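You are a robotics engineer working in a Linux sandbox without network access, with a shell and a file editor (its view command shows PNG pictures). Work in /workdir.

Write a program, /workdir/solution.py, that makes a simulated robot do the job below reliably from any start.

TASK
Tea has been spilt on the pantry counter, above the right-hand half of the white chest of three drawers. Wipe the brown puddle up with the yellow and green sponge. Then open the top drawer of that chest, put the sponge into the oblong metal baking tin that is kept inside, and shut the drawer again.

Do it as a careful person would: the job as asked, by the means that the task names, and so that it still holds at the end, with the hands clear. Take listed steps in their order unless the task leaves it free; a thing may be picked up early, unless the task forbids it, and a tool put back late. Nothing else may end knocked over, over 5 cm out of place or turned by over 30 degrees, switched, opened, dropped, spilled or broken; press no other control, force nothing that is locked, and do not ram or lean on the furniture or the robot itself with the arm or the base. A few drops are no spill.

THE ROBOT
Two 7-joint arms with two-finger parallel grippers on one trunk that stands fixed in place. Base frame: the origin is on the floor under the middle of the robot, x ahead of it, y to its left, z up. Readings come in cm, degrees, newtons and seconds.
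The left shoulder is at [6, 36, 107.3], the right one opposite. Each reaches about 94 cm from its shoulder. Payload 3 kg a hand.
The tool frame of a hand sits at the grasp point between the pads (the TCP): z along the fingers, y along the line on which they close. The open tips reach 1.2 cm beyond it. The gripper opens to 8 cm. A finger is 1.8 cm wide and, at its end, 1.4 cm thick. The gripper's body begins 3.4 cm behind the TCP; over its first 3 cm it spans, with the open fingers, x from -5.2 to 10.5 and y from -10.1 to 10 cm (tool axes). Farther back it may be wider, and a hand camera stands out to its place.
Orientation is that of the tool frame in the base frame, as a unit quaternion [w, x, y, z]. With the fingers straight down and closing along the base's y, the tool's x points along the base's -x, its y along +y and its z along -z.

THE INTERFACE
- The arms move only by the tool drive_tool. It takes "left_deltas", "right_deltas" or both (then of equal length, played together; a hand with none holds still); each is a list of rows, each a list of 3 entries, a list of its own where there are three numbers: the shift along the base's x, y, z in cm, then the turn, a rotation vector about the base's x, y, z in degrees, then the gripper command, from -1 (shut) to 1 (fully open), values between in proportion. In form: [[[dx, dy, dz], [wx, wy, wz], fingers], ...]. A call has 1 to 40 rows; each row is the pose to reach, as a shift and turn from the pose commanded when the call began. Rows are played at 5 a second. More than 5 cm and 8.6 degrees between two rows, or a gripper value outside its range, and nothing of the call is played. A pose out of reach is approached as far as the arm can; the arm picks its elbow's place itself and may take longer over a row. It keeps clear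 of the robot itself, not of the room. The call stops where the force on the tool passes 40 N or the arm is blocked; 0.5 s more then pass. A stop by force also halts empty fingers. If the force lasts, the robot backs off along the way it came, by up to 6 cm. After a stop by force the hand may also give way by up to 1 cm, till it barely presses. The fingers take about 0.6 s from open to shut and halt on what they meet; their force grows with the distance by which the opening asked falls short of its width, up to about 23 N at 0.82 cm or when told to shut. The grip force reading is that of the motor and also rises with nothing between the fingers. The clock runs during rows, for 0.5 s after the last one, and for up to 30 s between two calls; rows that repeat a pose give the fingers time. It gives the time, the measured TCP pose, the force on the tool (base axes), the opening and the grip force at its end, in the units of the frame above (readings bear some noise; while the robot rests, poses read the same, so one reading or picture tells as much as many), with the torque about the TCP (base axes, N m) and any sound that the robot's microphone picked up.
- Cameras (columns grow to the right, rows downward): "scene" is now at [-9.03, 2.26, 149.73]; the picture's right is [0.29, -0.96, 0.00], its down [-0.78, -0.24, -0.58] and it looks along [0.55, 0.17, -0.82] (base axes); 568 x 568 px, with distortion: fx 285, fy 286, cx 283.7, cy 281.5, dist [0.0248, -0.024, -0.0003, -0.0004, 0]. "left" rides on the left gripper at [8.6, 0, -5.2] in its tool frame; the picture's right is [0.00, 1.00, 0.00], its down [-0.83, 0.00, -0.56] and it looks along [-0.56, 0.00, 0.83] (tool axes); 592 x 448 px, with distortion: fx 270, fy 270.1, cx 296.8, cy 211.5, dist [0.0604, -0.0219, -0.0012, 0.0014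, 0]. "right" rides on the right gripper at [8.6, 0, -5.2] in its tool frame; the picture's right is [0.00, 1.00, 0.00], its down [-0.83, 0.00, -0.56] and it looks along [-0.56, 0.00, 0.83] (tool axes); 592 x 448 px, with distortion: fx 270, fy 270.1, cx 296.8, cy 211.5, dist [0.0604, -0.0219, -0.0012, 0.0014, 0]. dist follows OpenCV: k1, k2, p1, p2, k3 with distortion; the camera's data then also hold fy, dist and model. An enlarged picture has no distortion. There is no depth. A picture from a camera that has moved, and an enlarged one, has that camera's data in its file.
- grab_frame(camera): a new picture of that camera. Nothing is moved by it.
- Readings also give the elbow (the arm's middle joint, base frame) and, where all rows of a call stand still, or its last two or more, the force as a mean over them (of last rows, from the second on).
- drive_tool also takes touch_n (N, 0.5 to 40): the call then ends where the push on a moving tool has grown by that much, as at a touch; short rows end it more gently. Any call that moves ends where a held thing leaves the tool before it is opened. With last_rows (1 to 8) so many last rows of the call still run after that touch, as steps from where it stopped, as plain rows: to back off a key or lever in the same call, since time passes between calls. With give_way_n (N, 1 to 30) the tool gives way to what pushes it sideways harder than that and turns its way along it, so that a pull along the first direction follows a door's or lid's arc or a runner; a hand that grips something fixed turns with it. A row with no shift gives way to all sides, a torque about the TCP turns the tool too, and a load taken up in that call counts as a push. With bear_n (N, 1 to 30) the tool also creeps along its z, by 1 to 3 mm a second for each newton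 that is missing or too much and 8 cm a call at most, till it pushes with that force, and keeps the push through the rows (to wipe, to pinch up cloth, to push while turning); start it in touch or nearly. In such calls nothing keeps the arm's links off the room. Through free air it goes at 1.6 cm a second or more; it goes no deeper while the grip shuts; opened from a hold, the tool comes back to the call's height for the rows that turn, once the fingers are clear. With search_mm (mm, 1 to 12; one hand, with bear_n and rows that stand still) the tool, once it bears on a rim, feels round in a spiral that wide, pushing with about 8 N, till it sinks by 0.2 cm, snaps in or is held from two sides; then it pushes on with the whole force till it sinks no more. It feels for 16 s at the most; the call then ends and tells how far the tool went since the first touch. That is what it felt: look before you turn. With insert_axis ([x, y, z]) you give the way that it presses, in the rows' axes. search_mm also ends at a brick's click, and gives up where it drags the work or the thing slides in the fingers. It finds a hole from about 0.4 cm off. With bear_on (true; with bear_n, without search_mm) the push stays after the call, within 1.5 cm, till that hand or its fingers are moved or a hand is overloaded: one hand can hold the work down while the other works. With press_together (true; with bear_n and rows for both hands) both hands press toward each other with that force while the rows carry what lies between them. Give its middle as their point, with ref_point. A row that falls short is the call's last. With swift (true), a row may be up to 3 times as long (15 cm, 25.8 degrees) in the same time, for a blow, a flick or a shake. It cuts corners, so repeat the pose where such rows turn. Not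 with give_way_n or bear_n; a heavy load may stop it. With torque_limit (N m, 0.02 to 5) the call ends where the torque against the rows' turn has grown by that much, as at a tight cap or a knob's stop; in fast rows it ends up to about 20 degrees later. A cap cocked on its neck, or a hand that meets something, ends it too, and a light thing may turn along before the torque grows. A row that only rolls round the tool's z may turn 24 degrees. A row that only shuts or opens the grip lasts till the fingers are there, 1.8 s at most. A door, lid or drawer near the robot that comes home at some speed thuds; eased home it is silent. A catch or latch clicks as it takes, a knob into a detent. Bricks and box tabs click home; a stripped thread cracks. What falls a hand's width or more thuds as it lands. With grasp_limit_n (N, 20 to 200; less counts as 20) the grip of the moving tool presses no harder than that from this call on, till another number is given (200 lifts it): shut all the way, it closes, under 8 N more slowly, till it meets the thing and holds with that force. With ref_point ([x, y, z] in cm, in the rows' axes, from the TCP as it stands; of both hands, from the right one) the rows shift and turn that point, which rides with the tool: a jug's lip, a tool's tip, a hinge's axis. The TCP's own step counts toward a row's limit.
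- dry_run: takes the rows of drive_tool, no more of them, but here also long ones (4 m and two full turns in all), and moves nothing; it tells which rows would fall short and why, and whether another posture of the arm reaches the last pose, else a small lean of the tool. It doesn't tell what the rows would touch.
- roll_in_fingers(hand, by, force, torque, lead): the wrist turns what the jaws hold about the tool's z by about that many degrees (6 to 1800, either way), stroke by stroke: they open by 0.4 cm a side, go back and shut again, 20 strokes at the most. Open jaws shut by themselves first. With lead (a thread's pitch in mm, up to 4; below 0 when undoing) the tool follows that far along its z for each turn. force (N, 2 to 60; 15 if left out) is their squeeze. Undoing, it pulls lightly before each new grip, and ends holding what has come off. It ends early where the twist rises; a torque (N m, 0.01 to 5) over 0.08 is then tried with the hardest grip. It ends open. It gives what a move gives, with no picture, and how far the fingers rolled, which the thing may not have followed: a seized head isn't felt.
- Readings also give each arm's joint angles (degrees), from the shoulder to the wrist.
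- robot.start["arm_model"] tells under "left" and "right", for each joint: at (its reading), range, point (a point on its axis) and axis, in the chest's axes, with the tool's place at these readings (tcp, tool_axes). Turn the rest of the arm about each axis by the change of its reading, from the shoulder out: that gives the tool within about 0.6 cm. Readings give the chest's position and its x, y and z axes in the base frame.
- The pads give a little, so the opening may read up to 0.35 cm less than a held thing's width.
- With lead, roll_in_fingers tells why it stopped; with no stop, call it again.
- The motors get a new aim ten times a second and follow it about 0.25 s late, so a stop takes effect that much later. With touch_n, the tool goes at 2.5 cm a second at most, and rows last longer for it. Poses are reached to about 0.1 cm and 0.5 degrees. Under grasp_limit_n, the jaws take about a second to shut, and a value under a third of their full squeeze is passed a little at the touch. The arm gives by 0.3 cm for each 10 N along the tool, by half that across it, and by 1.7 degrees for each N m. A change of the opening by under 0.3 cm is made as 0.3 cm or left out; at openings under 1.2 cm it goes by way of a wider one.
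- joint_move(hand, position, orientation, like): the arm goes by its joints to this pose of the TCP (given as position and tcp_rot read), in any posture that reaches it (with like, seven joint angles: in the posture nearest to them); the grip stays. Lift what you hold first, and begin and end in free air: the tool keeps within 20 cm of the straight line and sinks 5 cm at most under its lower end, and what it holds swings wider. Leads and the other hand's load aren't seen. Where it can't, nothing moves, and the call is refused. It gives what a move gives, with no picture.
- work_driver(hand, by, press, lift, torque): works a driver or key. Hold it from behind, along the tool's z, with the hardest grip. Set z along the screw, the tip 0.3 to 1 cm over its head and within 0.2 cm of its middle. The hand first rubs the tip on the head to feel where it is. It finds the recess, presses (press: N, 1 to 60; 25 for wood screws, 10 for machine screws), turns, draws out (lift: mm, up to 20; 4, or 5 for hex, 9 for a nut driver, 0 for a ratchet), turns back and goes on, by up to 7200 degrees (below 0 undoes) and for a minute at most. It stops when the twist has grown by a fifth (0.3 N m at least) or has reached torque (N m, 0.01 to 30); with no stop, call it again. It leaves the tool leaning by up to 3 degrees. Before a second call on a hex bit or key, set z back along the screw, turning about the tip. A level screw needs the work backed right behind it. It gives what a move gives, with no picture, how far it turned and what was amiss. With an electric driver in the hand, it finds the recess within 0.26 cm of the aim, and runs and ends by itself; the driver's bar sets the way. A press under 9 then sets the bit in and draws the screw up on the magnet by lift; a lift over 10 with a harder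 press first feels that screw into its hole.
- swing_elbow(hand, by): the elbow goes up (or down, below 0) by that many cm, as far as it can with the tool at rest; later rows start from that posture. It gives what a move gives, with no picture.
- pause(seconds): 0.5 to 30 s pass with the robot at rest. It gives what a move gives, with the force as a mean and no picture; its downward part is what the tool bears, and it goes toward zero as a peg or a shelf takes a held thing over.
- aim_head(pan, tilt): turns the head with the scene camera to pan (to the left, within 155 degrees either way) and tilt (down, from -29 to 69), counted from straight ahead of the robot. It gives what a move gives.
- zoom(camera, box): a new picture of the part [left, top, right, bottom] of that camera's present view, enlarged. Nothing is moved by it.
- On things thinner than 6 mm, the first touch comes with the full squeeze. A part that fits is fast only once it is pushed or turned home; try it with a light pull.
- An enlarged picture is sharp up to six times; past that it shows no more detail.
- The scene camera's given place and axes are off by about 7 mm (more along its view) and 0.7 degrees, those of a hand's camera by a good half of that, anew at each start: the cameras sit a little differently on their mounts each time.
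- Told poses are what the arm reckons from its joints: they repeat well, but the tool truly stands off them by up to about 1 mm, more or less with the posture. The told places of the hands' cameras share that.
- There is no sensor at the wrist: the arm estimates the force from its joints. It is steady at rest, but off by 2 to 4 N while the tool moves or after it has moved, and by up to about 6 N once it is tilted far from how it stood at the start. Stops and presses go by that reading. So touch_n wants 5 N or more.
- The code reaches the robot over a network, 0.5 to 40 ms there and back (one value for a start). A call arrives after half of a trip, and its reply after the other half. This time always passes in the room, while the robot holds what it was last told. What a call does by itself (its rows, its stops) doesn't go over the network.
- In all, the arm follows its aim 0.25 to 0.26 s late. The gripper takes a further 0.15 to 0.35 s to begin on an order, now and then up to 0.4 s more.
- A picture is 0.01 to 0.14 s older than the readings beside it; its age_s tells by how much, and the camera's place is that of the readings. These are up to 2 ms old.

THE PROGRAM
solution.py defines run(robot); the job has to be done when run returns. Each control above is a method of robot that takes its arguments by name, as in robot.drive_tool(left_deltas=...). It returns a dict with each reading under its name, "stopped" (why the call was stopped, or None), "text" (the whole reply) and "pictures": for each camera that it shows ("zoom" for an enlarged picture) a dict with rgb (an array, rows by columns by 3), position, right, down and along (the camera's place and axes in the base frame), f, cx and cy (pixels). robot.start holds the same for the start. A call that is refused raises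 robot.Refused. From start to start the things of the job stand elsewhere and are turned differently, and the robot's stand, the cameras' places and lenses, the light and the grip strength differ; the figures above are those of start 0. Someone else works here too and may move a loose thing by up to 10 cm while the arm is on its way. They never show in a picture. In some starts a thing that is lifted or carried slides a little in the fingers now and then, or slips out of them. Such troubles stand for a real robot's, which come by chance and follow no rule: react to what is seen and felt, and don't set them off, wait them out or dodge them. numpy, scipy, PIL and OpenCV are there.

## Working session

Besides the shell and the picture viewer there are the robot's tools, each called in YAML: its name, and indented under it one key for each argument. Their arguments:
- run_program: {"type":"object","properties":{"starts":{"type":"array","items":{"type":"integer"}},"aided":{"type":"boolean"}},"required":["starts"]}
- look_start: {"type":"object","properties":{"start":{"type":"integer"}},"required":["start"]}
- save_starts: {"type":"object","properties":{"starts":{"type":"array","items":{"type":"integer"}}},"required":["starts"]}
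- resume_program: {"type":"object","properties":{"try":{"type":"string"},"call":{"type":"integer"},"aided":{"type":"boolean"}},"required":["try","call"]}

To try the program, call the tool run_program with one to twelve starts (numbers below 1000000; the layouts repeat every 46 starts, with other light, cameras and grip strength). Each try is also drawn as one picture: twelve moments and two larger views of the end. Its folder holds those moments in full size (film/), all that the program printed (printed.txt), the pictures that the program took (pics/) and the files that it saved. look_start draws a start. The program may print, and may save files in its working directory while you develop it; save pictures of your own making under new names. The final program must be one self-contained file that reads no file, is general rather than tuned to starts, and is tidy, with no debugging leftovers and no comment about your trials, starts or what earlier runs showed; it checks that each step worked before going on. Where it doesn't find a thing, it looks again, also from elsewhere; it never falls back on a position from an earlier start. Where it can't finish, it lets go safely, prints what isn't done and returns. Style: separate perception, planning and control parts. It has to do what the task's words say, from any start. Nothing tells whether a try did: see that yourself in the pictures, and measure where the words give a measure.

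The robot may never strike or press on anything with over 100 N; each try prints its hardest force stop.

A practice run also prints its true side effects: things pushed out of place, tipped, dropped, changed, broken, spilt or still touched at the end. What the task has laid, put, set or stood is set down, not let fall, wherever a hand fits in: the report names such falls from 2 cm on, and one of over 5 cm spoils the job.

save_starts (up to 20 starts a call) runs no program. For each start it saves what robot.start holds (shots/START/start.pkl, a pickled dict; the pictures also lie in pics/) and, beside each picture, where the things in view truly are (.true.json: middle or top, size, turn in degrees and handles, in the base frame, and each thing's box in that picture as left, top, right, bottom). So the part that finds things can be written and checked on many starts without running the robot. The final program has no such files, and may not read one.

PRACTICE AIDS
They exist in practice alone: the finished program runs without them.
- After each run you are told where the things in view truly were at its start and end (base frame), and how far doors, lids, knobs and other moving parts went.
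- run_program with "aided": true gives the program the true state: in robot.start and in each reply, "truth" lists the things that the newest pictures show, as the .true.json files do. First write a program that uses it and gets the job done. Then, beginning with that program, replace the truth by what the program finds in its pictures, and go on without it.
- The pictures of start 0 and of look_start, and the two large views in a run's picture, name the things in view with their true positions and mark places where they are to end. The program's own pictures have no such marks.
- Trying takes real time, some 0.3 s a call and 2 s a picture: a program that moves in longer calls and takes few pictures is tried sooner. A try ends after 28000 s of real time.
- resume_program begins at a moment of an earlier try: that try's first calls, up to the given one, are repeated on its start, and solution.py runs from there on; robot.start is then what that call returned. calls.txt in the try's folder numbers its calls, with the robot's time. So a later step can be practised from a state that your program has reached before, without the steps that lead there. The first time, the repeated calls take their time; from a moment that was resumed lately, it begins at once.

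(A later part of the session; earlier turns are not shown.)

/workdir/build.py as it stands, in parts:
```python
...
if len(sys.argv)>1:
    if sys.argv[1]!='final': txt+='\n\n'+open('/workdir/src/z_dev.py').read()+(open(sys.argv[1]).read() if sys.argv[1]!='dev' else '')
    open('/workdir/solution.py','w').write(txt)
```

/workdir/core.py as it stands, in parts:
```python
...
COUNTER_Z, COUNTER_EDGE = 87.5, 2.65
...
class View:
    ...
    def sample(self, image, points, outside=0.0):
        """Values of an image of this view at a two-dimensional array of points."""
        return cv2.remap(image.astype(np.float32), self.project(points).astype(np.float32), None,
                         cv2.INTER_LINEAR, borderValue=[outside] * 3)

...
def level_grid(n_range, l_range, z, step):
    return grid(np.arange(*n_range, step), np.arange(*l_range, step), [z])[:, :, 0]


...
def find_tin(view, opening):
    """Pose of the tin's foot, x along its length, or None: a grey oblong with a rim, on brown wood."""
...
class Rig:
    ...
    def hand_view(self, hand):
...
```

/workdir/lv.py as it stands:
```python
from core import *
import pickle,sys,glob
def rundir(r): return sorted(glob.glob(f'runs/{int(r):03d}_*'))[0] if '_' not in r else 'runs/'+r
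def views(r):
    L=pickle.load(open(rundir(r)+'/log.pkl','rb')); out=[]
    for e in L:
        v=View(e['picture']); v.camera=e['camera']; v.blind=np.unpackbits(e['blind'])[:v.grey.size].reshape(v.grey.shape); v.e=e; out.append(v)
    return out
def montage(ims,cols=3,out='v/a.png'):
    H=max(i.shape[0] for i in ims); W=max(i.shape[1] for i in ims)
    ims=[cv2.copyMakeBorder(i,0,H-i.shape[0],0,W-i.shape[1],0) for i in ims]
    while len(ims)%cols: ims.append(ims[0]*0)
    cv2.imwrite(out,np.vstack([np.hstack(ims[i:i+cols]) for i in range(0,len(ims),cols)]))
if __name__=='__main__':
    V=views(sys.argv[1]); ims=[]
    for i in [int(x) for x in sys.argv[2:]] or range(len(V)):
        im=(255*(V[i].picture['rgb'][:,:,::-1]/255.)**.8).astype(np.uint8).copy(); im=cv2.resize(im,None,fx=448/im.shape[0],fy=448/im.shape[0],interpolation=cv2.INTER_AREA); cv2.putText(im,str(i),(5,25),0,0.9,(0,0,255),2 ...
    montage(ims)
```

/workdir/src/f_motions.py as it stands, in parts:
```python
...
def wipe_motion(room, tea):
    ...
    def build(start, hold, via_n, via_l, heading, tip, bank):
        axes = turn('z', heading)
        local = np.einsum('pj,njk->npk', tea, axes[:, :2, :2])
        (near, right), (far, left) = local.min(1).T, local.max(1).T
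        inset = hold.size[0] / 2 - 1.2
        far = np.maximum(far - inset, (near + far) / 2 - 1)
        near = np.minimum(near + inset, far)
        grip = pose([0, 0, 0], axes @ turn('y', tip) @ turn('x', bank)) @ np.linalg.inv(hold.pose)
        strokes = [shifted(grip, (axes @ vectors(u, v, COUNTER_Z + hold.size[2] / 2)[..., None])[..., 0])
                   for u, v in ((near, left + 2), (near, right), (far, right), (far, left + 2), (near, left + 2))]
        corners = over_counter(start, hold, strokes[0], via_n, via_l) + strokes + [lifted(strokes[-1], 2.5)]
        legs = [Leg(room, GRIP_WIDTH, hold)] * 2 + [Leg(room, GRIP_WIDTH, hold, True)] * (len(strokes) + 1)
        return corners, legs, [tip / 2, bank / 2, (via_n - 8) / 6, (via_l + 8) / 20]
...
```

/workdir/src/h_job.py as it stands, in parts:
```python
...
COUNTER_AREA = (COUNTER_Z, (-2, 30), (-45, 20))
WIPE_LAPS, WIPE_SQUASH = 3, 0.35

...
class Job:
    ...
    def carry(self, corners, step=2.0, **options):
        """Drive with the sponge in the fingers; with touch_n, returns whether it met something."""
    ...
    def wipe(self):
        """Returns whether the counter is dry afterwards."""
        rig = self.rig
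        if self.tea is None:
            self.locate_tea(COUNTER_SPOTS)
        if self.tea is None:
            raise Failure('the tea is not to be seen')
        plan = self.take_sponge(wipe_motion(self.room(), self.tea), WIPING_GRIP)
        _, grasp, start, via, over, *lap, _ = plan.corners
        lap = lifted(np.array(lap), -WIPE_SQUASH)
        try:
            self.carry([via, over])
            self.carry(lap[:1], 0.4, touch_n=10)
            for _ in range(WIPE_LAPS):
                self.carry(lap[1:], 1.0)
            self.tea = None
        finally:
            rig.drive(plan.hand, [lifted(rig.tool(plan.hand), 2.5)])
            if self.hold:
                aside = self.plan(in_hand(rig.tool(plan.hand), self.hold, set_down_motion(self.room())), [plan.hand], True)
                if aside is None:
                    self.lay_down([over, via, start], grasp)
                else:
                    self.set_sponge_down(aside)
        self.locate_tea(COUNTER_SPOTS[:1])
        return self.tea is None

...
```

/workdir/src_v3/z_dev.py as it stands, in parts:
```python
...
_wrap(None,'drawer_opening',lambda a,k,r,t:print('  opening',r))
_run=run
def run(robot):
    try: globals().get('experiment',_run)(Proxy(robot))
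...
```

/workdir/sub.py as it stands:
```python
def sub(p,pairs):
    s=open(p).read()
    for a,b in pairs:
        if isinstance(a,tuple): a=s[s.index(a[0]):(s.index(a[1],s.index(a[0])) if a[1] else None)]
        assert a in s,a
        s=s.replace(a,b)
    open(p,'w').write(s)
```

run_program:
  starts: [25,26,27,30,31,32,33,16]
  aided: true

```text
start 25: the program ran to its end; ended at 255 s after 111 calls; force stops 0; side effects: none; picture: runs/025_start25/film.png
truly, at the start (base frame, cm): sponge middle [73.4, 14.4, 89.1]; top pantry drawer middle [74.5, 25.3, 67.0], slid to 0.0 (shut 0.0, open 29.6); loaf pan middle [96.4, 16.1, 64.4], turned -135.0 degrees; black tea box middle [57.9, 41.7, 90.3], turned -130.0 degrees; chai tea box middle [51.2, 48.4, 90.3], turned -136.0 degrees; wooden tray middle [63.1, 44.0, 90.4], turned -135.0 degrees; lemon tea box middle [65.5, 49.3, 90.3], turned -133.0 degrees; mint tea box middle [58.8, 56.0, 90.3], turned -139.0 degrees; microwave door middle [84.4, -48.3, 98.7], turned to 0.0 degrees (shut 0.0, open 95.0); toaster browning dial middle [99.8, -27.1, 91.3], turned to 100.0 degrees (shut 0.0, open 250.0); toaster cancel button middle [102.5, -21.7, 91.3], slid to -0.0 (shut 0.0, open 0.2); kettle switch middle [82.8, 27.2, 91.3], turned to 0.0 degrees (shut 0.0, open 14.0)
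truly, at the end (base frame, cm): sponge middle [93.7, 18.9, 63.4]; top pantry drawer middle [74.5, 25.3, 67.0], slid to 0.0 (shut 0.0, open 29.6); loaf pan middle [96.4, 16.1, 64.4], turned -135.0 degrees; chai tea box middle [51.2, 48.4, 90.3], turned -136.0 degrees; black tea box middle [57.9, 41.7, 90.3], turned -130.0 degrees; wooden tray middle [63.1, 44.0, 90.4], turned -135.0 degrees; mint tea box middle [58.8, 56.0, 90.3], turned -139.0 degrees; lemon tea box middle [65.5, 49.3, 90.3], turned -133.0 degrees; microwave timer dial middle [68.1, -61.9, 101.2], turned to 0.0 degrees (shut 0.0, open 180.0); microwave start button middle [67.4, -63.7, 94.9], slid to -0.0 (shut 0.0, open 0.3)
truly, parts that move: top pantry drawer slides from 0 (shut) to 296 (open) mm: 0 at the start, 0 to 290.7 on the way, 0 at the end; microwave door turns from 0 (shut) to 95 (open) degrees: 0 at the start, 0 to 0 on the way, 0 at the end; toaster browning dial turns from 0 (shut) to 250 (open) degrees: 100 at the start, 100 to 100 on the way, 100 at the end; toaster cancel button slides from 0 (shut) to 2 (open) mm: -0 at the start, -0 to -0 on the way, -0 at the end; kettle switch turns from 0 (shut) to 14 (open) degrees: 0 at the start, 0 to 0 on the way, 0 at the end; microwave timer dial turns from 0 (shut) to 180 (open) degrees: 0 at the start, 0 to 0 on the way, 0 at the end; microwave start button slides from 0 (shut) to 3 (open) mm: -0 at the start, -0 to -0 on the way, -0 at the end; microwave stop button slides from 0 (shut) to 3 (open) mm: -0 at the start, -0 to -0 on the way, -0 at the end
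Done.

start 26: the program ran to its end; ended at 241 s after 104 calls; force stops 0; side effects: none; picture: runs/025_start26/film.png
truly, at the start (base frame, cm): sponge middle [64.0, 23.7, 89.1]; top pantry drawer middle [67.5, 32.3, 67.0], slid to 0.0 (shut 0.0, open 29.6); loaf pan middle [89.4, 23.2, 64.4], turned -135.0 degrees; black tea box middle [50.8, 48.7, 90.3], turned -130.0 degrees; chai tea box middle [44.1, 55.4, 90.3], turned -136.0 degrees; wooden tray middle [56.0, 51.1, 90.4], turned -135.0 degrees; lemon tea box middle [58.5, 56.4, 90.3], turned -133.0 degrees; mint tea box middle [51.7, 63.1, 90.3], turned -139.0 degrees; kettle switch middle [75.7, 34.2, 91.3], turned to 0.0 degrees (shut 0.0, open 14.0)
truly, at the end (base frame, cm): sponge middle [87.3, 24.9, 63.4]; top pantry drawer middle [67.5, 32.3, 67.0], slid to 0.0 (shut 0.0, open 29.6); loaf pan middle [89.4, 23.2, 64.4], turned -135.0 degrees; chai tea box middle [44.1, 55.4, 90.3], turned -136.0 degrees; black tea box middle [50.8, 48.7, 90.3], turned -130.0 degrees; microwave timer dial middle [61.0, -54.8, 101.2], turned to 0.0 degrees (shut 0.0, open 180.0); microwave start button middle [60.3, -56.6, 94.9], slid to -0.0 (shut 0.0, open 0.3); wooden tray middle [56.0, 51.1, 90.4], turned -135.0 degrees; mint tea box middle [51.7, 63.1, 90.3], turned -139.0 degrees; microwave stop button middle [62.9, -54.0, 94.9], slid to -0.0 (shut 0.0, open 0.3); lemon tea box middle [58.5, 56.4, 90.3], turned -133.0 degrees; slotted wooden block middle [52.9, -72.7, 97.5], turned -139.0 degrees
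truly, parts that move: top pantry drawer slides from 0 (shut) to 296 (open) mm: 0 at the start, 0 to 219.6 on the way, 0 at the end; kettle switch turns from 0 (shut) to 14 (open) degrees: 0 at the start, 0 to 0 on the way, 0 at the end; microwave stop button slides from 0 (shut) to 3 (open) mm: -0 at the start, -0 to -0 on the way, -0 at the end; microwave door turns from 0 (shut) to 95 (open) degrees: 0 at the start, 0 to 0 on the way, 0 at the end; microwave timer dial turns from 0 (shut) to 180 (open) degrees: 0 at the start, 0 to 0 on the way, 0 at the end; microwave start button slides from 0 (shut) to 3 (open) mm: -0 at the start, -0 to -0 on the way, -0 at the end; kettle lid turns from 0 (shut) to 82 (open) degrees: -0 at the start, -0 to -0 on the way, -0 at the end; rice cooker cook button slides from 0 (shut) to 3 (open) mm: -0 at the start, -0 to -0 on the way, -0 at the end
Done.

start 27: the program ran to its end; ended at 259 s after 112 calls; force stops 0; side effects: none; picture: runs/025_start27/film.png
truly, at the start (base frame, cm): sponge middle [64.6, 23.3, 89.1]; top pantry drawer middle [67.5, 32.3, 67.0], slid to 0.0 (shut 0.0, open 29.6); loaf pan middle [89.4, 23.1, 64.4], turned -135.0 degrees; black tea box middle [50.8, 48.7, 90.3], turned -130.0 degrees; chai tea box middle [44.1, 55.4, 90.3], turned -136.0 degrees; wooden tray middle [56.0, 51.1, 90.4], turned -135.0 degrees; lemon tea box middle [58.5, 56.4, 90.3], turned -133.0 degrees; mint tea box middle [51.8, 63.1, 90.3], turned -139.0 degrees; kettle switch middle [75.7, 34.2, 91.3], turned to 0.0 degrees (shut 0.0, open 14.0); kettle plug middle [84.9, 55.2, 103.0], turned -45.0 degrees; kettle lid middle [86.3, 31.0, 109.0], turned to -0.0 degrees (shut 0.0, open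 82.0)
truly, at the end (base frame, cm): sponge middle [88.1, 23.9, 63.4]; top pantry drawer middle [67.5, 32.3, 67.0], slid to 0.0 (shut 0.0, open 29.6); loaf pan middle [89.4, 23.1, 64.4], turned -135.0 degrees; chai tea box middle [44.1, 55.4, 90.3], turned -136.0 degrees; black tea box middle [50.8, 48.7, 90.3], turned -130.0 degrees; microwave timer dial middle [61.0, -54.8, 101.2], turned to 0.0 degrees (shut 0.0, open 180.0); microwave start button middle [60.3, -56.6, 94.9], slid to -0.0 (shut 0.0, open 0.3); wooden tray middle [56.0, 51.1, 90.4], turned -135.0 degrees; mint tea box middle [51.8, 63.1, 90.3], turned -139.0 degrees; microwave stop button middle [62.9, -54.0, 94.9], slid to -0.0 (shut 0.0, open 0.3); lemon tea box middle [58.5, 56.4, 90.3], turned -133.0 degrees; slotted wooden block middle [52.8, -72.7, 97.5], turned -139.0 degrees
truly, parts that move: top pantry drawer slides from 0 (shut) to 296 (open) mm: 0 at the start, 0 to 225.4 on the way, 0 at the end; kettle switch turns from 0 (shut) to 14 (open) degrees: 0 at the start, 0 to 0 on the way, 0 at the end; kettle lid turns from 0 (shut) to 82 (open) degrees: -0 at the start, -0 to -0 on the way, -0 at the end; microwave timer dial turns from 0 (shut) to 180 (open) degrees: 0 at the start, 0 to 0 on the way, 0 at the end; microwave door turns from 0 (shut) to 95 (open) degrees: 0 at the start, 0 to 0 on the way, 0 at the end; microwave stop button slides from 0 (shut) to 3 (open) mm: -0 at the start, -0 to -0 on the way, -0 at the end; microwave start button slides from 0 (shut) to 3 (open) mm: -0 at the start, -0 to -0 on the way, -0 at the end; rice cooker cook button slides from 0 (shut) to 3 (open) mm: -0 at the start, -0 to -0 on the way, -0 at the end
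Done.

start 30: the program ran to its end; ended at 245 s after 103 calls; force stops 0; side effects: none; picture: runs/025_start30/film.png
truly, at the start (base frame, cm): sponge middle [66.4, 23.3, 89.1]; top pantry drawer middle [67.5, 32.3, 67.0], slid to 0.0 (shut 0.0, open 29.6); loaf pan middle [89.4, 23.2, 64.4], turned -135.0 degrees; black tea box middle [50.8, 48.7, 90.3], turned -130.0 degrees; chai tea box middle [44.1, 55.4, 90.3], turned -136.0 degrees; wooden tray middle [56.0, 51.1, 90.4], turned -135.0 degrees; lemon tea box middle [58.5, 56.4, 90.3], turned -133.0 degrees; mint tea box middle [51.7, 63.1, 90.3], turned -139.0 degrees; kettle switch middle [75.7, 34.2, 91.3], turned to 0.0 degrees (shut 0.0, open 14.0); kettle lid middle [86.3, 31.1, 109.0], turned to -0.0 degrees (shut 0.0, open 82.0); kettle plug middle [84.8, 55.2, 103.0], turned -45.0 degrees; kettle middle [84.2, 29.1, 98.9], turned -135.0 degrees
truly, at the end (base frame, cm): sponge middle [88.1, 24.6, 63.4]; top pantry drawer middle [67.5, 32.3, 67.0], slid to 0.0 (shut 0.0, open 29.6); loaf pan middle [89.4, 23.2, 64.4], turned -135.0 degrees; chai tea box middle [44.1, 55.4, 90.3], turned -136.0 degrees; black tea box middle [50.8, 48.7, 90.3], turned -130.0 degrees; microwave timer dial middle [61.0, -54.8, 101.2], turned to 0.0 degrees (shut 0.0, open 180.0); wooden tray middle [56.0, 51.1, 90.4], turned -135.0 degrees; microwave start button middle [60.3, -56.6, 94.9], slid to -0.0 (shut 0.0, open 0.3); mint tea box middle [51.7, 63.1, 90.3], turned -139.0 degrees; microwave stop button middle [62.9, -54.0, 94.9], slid to -0.0 (shut 0.0, open 0.3); lemon tea box middle [58.5, 56.4, 90.3], turned -133.0 degrees; slotted wooden block middle [52.9, -72.7, 97.5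], turned -139.0 degrees
truly, parts that move: top pantry drawer slides from 0 (shut) to 296 (open) mm: 0 at the start, 0 to 224.6 on the way, 0 at the end; kettle switch turns from 0 (shut) to 14 (open) degrees: 0 at the start, 0 to 0 on the way, 0 at the end; kettle lid turns from 0 (shut) to 82 (open) degrees: -0 at the start, -0 to -0 on the way, -0 at the end; microwave timer dial turns from 0 (shut) to 180 (open) degrees: 0 at the start, 0 to 0 on the way, 0 at the end; microwave stop button slides from 0 (shut) to 3 (open) mm: -0 at the start, -0 to -0 on the way, -0 at the end; microwave door turns from 0 (shut) to 95 (open) degrees: 0 at the start, 0 to 0 on the way, 0 at the end; microwave start button slides from 0 (shut) to 3 (open) mm: -0 at the start, -0 to -0 on the way, -0 at the end; rice cooker cook button slides from 0 (shut) to 3 (open) mm: -0 at the start, -0 to -0 on the way, -0 at the end
Done.

start 31: the program ran to its end; ended at 250 s after 110 calls; force stops 0; side effects: none; picture: runs/025_start31/film.png
truly, at the start (base frame, cm): sponge middle [71.1, 15.9, 89.1]; top pantry drawer middle [74.5, 25.3, 67.0], slid to 0.0 (shut 0.0, open 29.6); loaf pan middle [96.4, 16.1, 64.4], turned -135.0 degrees; black tea box middle [57.9, 41.7, 90.3], turned -130.0 degrees; chai tea box middle [51.2, 48.4, 90.3], turned -136.0 degrees; wooden tray middle [63.1, 44.0, 90.4], turned -135.0 degrees; lemon tea box middle [65.5, 49.3, 90.3], turned -133.0 degrees; mint tea box middle [58.8, 56.0, 90.3], turned -139.0 degrees; kettle switch middle [82.8, 27.2, 91.3], turned to 0.0 degrees (shut 0.0, open 14.0); kettle lid middle [93.3, 24.0, 109.0], turned to -0.0 degrees (shut 0.0, open 82.0); kettle middle [91.3, 22.0, 98.9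], turned -135.0 degrees; kettle plug middle [91.9, 48.1, 103.0], turned -45.0 degrees
truly, at the end (base frame, cm): sponge middle [94.6, 18.1, 63.4]; top pantry drawer middle [74.5, 25.3, 67.0], slid to 0.0 (shut 0.0, open 29.6); loaf pan middle [96.4, 16.1, 64.4], turned -135.0 degrees; chai tea box middle [51.2, 48.4, 90.3], turned -136.0 degrees; black tea box middle [57.9, 41.7, 90.3], turned -130.0 degrees; wooden tray middle [63.1, 44.0, 90.4], turned -135.0 degrees; mint tea box middle [58.8, 56.0, 90.3], turned -139.0 degrees; lemon tea box middle [65.5, 49.3, 90.3], turned -133.0 degrees; microwave timer dial middle [68.1, -61.9, 101.2], turned to 0.0 degrees (shut 0.0, open 180.0)
truly, parts that move: top pantry drawer slides from 0 (shut) to 296 (open) mm: 0 at the start, 0 to 289.4 on the way, 0 at the end; kettle switch turns from 0 (shut) to 14 (open) degrees: 0 at the start, 0 to 0 on the way, 0 at the end; kettle lid turns from 0 (shut) to 82 (open) degrees: -0 at the start, -0 to -0 on the way, -0 at the end; microwave stop button slides from 0 (shut) to 3 (open) mm: -0 at the start, -0 to -0 on the way, -0 at the end; microwave door turns from 0 (shut) to 95 (open) degrees: 0 at the start, 0 to 0 on the way, 0 at the end; microwave start button slides from 0 (shut) to 3 (open) mm: -0 at the start, -0 to -0 on the way, -0 at the end; microwave timer dial turns from 0 (shut) to 180 (open) degrees: 0 at the start, 0 to 0 on the way, 0 at the end; rice cooker cook button slides from 0 (shut) to 3 (open) mm: -0 at the start, -0 to -0 on the way, -0 at the end
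Done.

start 32: the program ran to its end; ended at 250 s after 107 calls; force stops 0; side effects: none; picture: runs/025_start32/film.png
truly, at the start (base frame, cm): sponge middle [66.5, 22.7, 89.1]; top pantry drawer middle [67.5, 32.3, 67.0], slid to 0.0 (shut 0.0, open 29.6); loaf pan middle [89.4, 23.1, 64.4], turned -135.0 degrees; black tea box middle [50.8, 48.7, 90.3], turned -130.0 degrees; chai tea box middle [44.1, 55.4, 90.3], turned -136.0 degrees; wooden tray middle [56.0, 51.1, 90.4], turned -135.0 degrees; lemon tea box middle [58.5, 56.4, 90.3], turned -133.0 degrees; mint tea box middle [51.8, 63.1, 90.3], turned -139.0 degrees
truly, at the end (base frame, cm): sponge middle [87.9, 24.9, 63.4]; top pantry drawer middle [67.5, 32.3, 67.0], slid to 0.0 (shut 0.0, open 29.6); loaf pan middle [89.4, 23.1, 64.4], turned -135.0 degrees; chai tea box middle [44.1, 55.4, 90.3], turned -136.0 degrees; black tea box middle [50.8, 48.7, 90.3], turned -130.0 degrees; microwave timer dial middle [61.0, -54.8, 101.2], turned to 0.0 degrees (shut 0.0, open 180.0); wooden tray middle [56.0, 51.1, 90.4], turned -135.0 degrees; microwave start button middle [60.3, -56.6, 94.9], slid to -0.0 (shut 0.0, open 0.3); mint tea box middle [51.8, 63.1, 90.3], turned -139.0 degrees; microwave stop button middle [62.9, -54.0, 94.9], slid to -0.0 (shut 0.0, open 0.3); lemon tea box middle [58.5, 56.4, 90.3], turned -133.0 degrees; slotted wooden block middle [52.8, -72.7, 97.5], turned -139.0 degrees
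truly, parts that move: top pantry drawer slides from 0 (shut) to 296 (open) mm: 0 at the start, 0 to 222.5 on the way, 0 at the end; microwave timer dial turns from 0 (shut) to 180 (open) degrees: 0 at the start, 0 to 0 on the way, 0 at the end; microwave start button slides from 0 (shut) to 3 (open) mm: -0 at the start, -0 to -0 on the way, -0 at the end; microwave stop button slides from 0 (shut) to 3 (open) mm: -0 at the start, -0 to -0 on the way, -0 at the end; microwave door turns from 0 (shut) to 95 (open) degrees: 0 at the start, 0 to 0 on the way, 0 at the end; kettle switch turns from 0 (shut) to 14 (open) degrees: 0 at the start, 0 to 0 on the way, 0 at the end; kettle lid turns from 0 (shut) to 82 (open) degrees: -0 at the start, -0 to -0 on the way, -0 at the end; rice cooker cook button slides from 0 (shut) to 3 (open) mm: -0 at the start, -0 to -0 on the way, -0 at the end
Done.

start 33: the program ran to its end; ended at 266 s after 120 calls; force stops 0; side effects: none; picture: runs/025_start33/film.png
truly, at the start (base frame, cm): sponge middle [65.9, 20.5, 89.1]; top pantry drawer middle [67.5, 32.3, 67.0], slid to 0.0 (shut 0.0, open 29.6); loaf pan middle [89.4, 23.1, 64.4], turned -135.0 degrees; black tea box middle [50.8, 48.7, 90.3], turned -130.0 degrees; chai tea box middle [44.1, 55.4, 90.3], turned -136.0 degrees; wooden tray middle [56.0, 51.1, 90.4], turned -135.0 degrees; lemon tea box middle [58.5, 56.4, 90.3], turned -133.0 degrees; mint tea box middle [51.8, 63.1, 90.3], turned -139.0 degrees; kettle lid middle [86.3, 31.0, 109.0], turned to -0.0 degrees (shut 0.0, open 82.0); kettle middle [84.3, 29.1, 98.9], turned -135.0 degrees; kettle switch middle [75.7, 34.2, 91.3], turned to 0.0 degrees (shut 0.0, open 14.0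); rice cooker cook button middle [100.1, 12.2, 100.0], slid to -0.0 (shut 0.0, open 0.3)
truly, at the end (base frame, cm): sponge middle [88.6, 24.2, 63.4]; top pantry drawer middle [67.5, 32.3, 67.0], slid to 0.0 (shut 0.0, open 29.6); loaf pan middle [89.4, 23.1, 64.4], turned -135.0 degrees; chai tea box middle [44.1, 55.4, 90.3], turned -136.0 degrees; black tea box middle [50.8, 48.7, 90.3], turned -130.0 degrees; microwave timer dial middle [61.0, -54.8, 101.2], turned to 0.0 degrees (shut 0.0, open 180.0); microwave start button middle [60.3, -56.6, 94.9], slid to -0.0 (shut 0.0, open 0.3); wooden tray middle [56.0, 51.1, 90.4], turned -135.0 degrees; mint tea box middle [51.8, 63.1, 90.3], turned -139.0 degrees; microwave stop button middle [62.9, -54.0, 94.9], slid to -0.0 (shut 0.0, open 0.3); lemon tea box middle [58.5, 56.4, 90.3], turned -133.0 degrees; slotted wooden block middle [52.8, -72.7, 97.5], turned -139.0 degrees
truly, parts that move: top pantry drawer slides from 0 (shut) to 296 (open) mm: 0 at the start, 0 to 226.3 on the way, 0 at the end; kettle lid turns from 0 (shut) to 82 (open) degrees: -0 at the start, -0 to -0 on the way, -0 at the end; kettle switch turns from 0 (shut) to 14 (open) degrees: 0 at the start, 0 to 0 on the way, 0 at the end; rice cooker cook button slides from 0 (shut) to 3 (open) mm: -0 at the start, -0 to -0 on the way, -0 at the end; microwave door turns from 0 (shut) to 95 (open) degrees: 0 at the start, 0 to 0 on the way, 0 at the end; microwave stop button slides from 0 (shut) to 3 (open) mm: -0 at the start, -0 to -0 on the way, -0 at the end; microwave timer dial turns from 0 (shut) to 180 (open) degrees: 0 at the start, 0 to 0 on the way, 0 at the end; microwave start button slides from 0 (shut) to 3 (open) mm: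 -0 at the start, -0 to -0 on the way, -0 at the end
Done.

start 16: the program ran to its end; ended at 178 s after 76 calls; force stops 0; side effects: none; picture: runs/025_start16/film.png
truly, at the start (base frame, cm): sponge middle [56.9, 24.0, 89.1]; top pantry drawer middle [60.4, 32.3, 67.0], slid to 0.0 (shut 0.0, open 29.6); loaf pan middle [82.3, 23.2, 64.4], turned -135.0 degrees; black tea box middle [43.8, 48.7, 90.3], turned -130.0 degrees; wooden tray middle [48.9, 51.1, 90.4], turned -135.0 degrees; lemon tea box middle [51.4, 56.4, 90.3], turned -133.0 degrees; chai tea box middle [37.0, 55.4, 90.3], turned -136.0 degrees; mint tea box middle [44.7, 63.1, 90.3], turned -139.0 degrees; kettle switch middle [68.7, 34.2, 91.3], turned to 0.0 degrees (shut 0.0, open 14.0); kettle lid middle [79.2, 31.1, 109.0], turned to -0.0 degrees (shut 0.0, open 82.0); kettle plug middle [77.8, 55.2, 103.0], turned -45.0 degrees; kettle middle [77.2, 29.1, 98.9], turned -135.0 degrees; kettle cord middle [80.8, 41.8, 89.7]; kettle base middle [79.4, 31.3, 88.6], turned -135.0 degrees
truly, at the end (base frame, cm): sponge middle [59.3, 22.0, 89.1]; top pantry drawer middle [60.4, 32.3, 67.0], slid to -0.0 (shut 0.0, open 29.6); loaf pan middle [82.3, 23.2, 64.4], turned -135.0 degrees; microwave timer dial middle [54.0, -54.8, 101.2], turned to 0.0 degrees (shut 0.0, open 180.0); chai tea box middle [37.0, 55.4, 90.3], turned -136.0 degrees; black tea box middle [43.8, 48.7, 90.3], turned -130.0 degrees; microwave start button middle [53.2, -56.6, 94.9], slid to -0.0 (shut 0.0, open 0.3); microwave stop button middle [55.8, -54.0, 94.9], slid to -0.0 (shut 0.0, open 0.3); wooden tray middle [48.9, 51.1, 90.4], turned -135.0 degrees; mint tea box middle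 [44.7, 63.1, 90.3], turned -139.0 degrees; lemon tea box middle [51.4, 56.4, 90.3], turned -133.0 degrees; slotted wooden block middle [45.8, -72.7, 97.5], turned -139.0 degrees; microwave door middle [70.3, -41.2, 98.7], turned to 0.0 degrees (shut 0.0, open 95.0)
truly, parts that move: top pantry drawer slides from 0 (shut) to 296 (open) mm: 0 at the start, 0 to 120.7 on the way, -0 at the end; kettle switch turns from 0 (shut) to 14 (open) degrees: 0 at the start, 0 to 0 on the way, 0 at the end; kettle lid turns from 0 (shut) to 82 (open) degrees: -0 at the start, -0 to -0 on the way, -0 at the end; microwave door turns from 0 (shut) to 95 (open) degrees: 0 at the start, 0 to 0 on the way, 0 at the end; microwave stop button slides from 0 (shut) to 3 (open) mm: -0 at the start, -0 to -0 on the way, -0 at the end; microwave timer dial turns from 0 (shut) to 180 (open) degrees: 0 at the start, 0 to 0 on the way, 0 at the end; microwave start button slides from 0 (shut) to 3 (open) mm: -0 at the start, -0 to -0 on the way, -0 at the end; toaster browning dial turns from 0 (shut) to 250 (open) degrees: 100 at the start, 100 to 100 on the way, 100 at the end
Not done: put the sponge into the tin (neither hand finds a way to take the sponge there).
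```

```bash
cd /workdir && export OMP_NUM_THREADS=1 && python3 - <<'E'
from lv import *
ims=[]
for r in ('025_start25','025_start30','024_start21','024_start23'):
    V=views(r); 
    g=level_grid((1,21),(-28,0),COUNTER_Z,0.08)[::-1,::-1]
    for v in (V[3],V[-1]):
        im=v.sample(v.picture['rgb'][:,:,::-1],g); ims.append((255*(im/255.)**.8).astype(np.uint8))
montage(ims[0::2]+ims[1::2],4)
E
```

```text
(no output)
```

View /workdir/v/a.png

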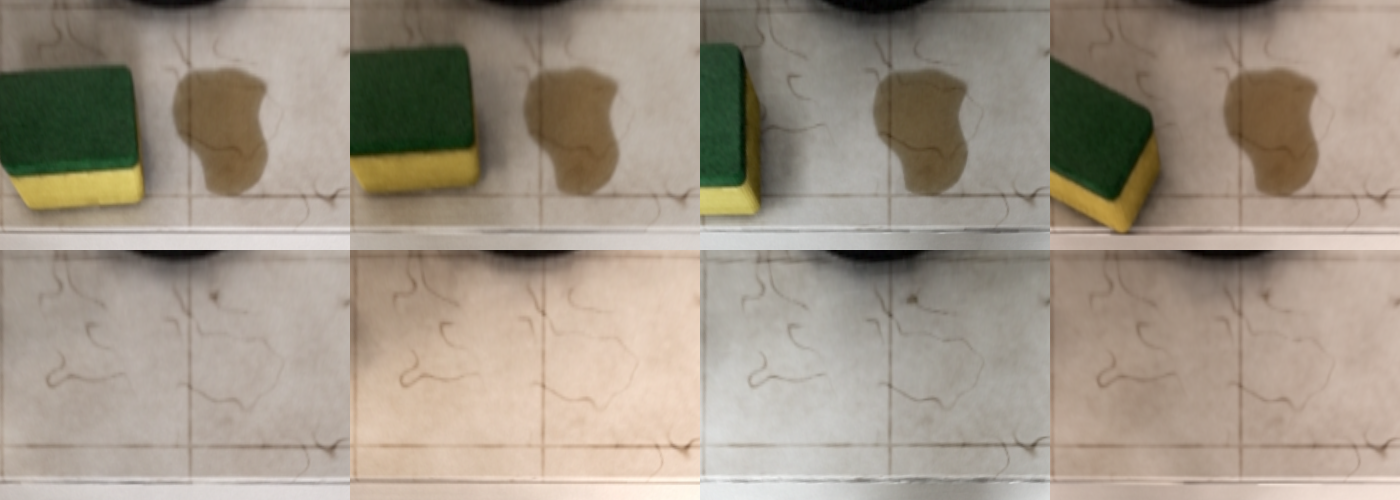

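```bash
cd /workdir && export OMP_NUM_THREADS=1 && cat > wv.py <<'E'
from lv import *
ims=[]
for d in sorted(sum([glob.glob('runs/%s_*'%a) for a in sys.argv[1:]],[])):
    V=views(d[5:]); v=V[-1]
    g=level_grid((2,21),(-27,-8),COUNTER_Z,0.11)[::-1,::-1]
    im=v.sample(v.rgb[:,:,::-1],g); im=im/np.median(im.reshape(-1,3),0)
    im=np.clip((im-1)*2.2*200+200,0,255).astype(np.uint8).copy(); cv2.putText(im,d[14:],(3,165),0,0.5,(0,0,255),1); ims.append(im)
montage(ims,8)
E
python3 wv.py 023 024 025
```

```text
(no output)
```

View /workdir/v/a.png

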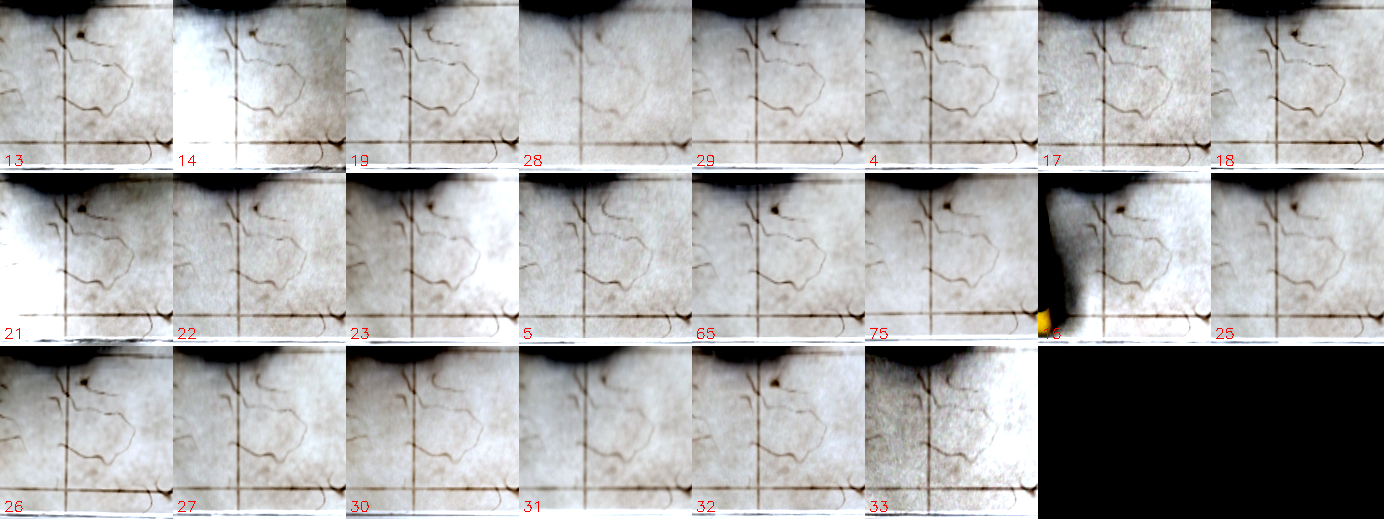

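```bash
cd /workdir && export OMP_NUM_THREADS=1 && python3 - <<'E'
from sub import sub
sub('src/f_motions.py',[("""                   for u, v in ((near, left + 2), (near, right), (far, right), (far, left + 2), (near, left + 2))]
""","""                   for u in (near, far) for v in (left + 2, right, left + 2)]
""")])
sub('src/h_job.py',[("WIPE_LAPS, WIPE_SQUASH = 3, 0.35","WIPE_LAPS, WIPE_SQUASH = 2, 0.35"),("                self.carry(lap[1:], 1.0)\n","                self.carry(lap, 1.0)\n")])
s=open('src/z_dev.py').read()
s=s.replace("_run=run\n","""_lg=Job.let_go_in_tin
_cy=Job.carry
def _carry(self,corners,step=2.0,**o):
    r=_cy(self,corners,step,**o)
    if o.get('touch_n')==9: find_tin(self.rig.hand_view(self.busy),self.opening)
    return r
Job.carry=_carry
_run=run
""")
open('src/z_dev.py','w').write(s)
E
python3 build.py dev
```

```text
(no output)
```

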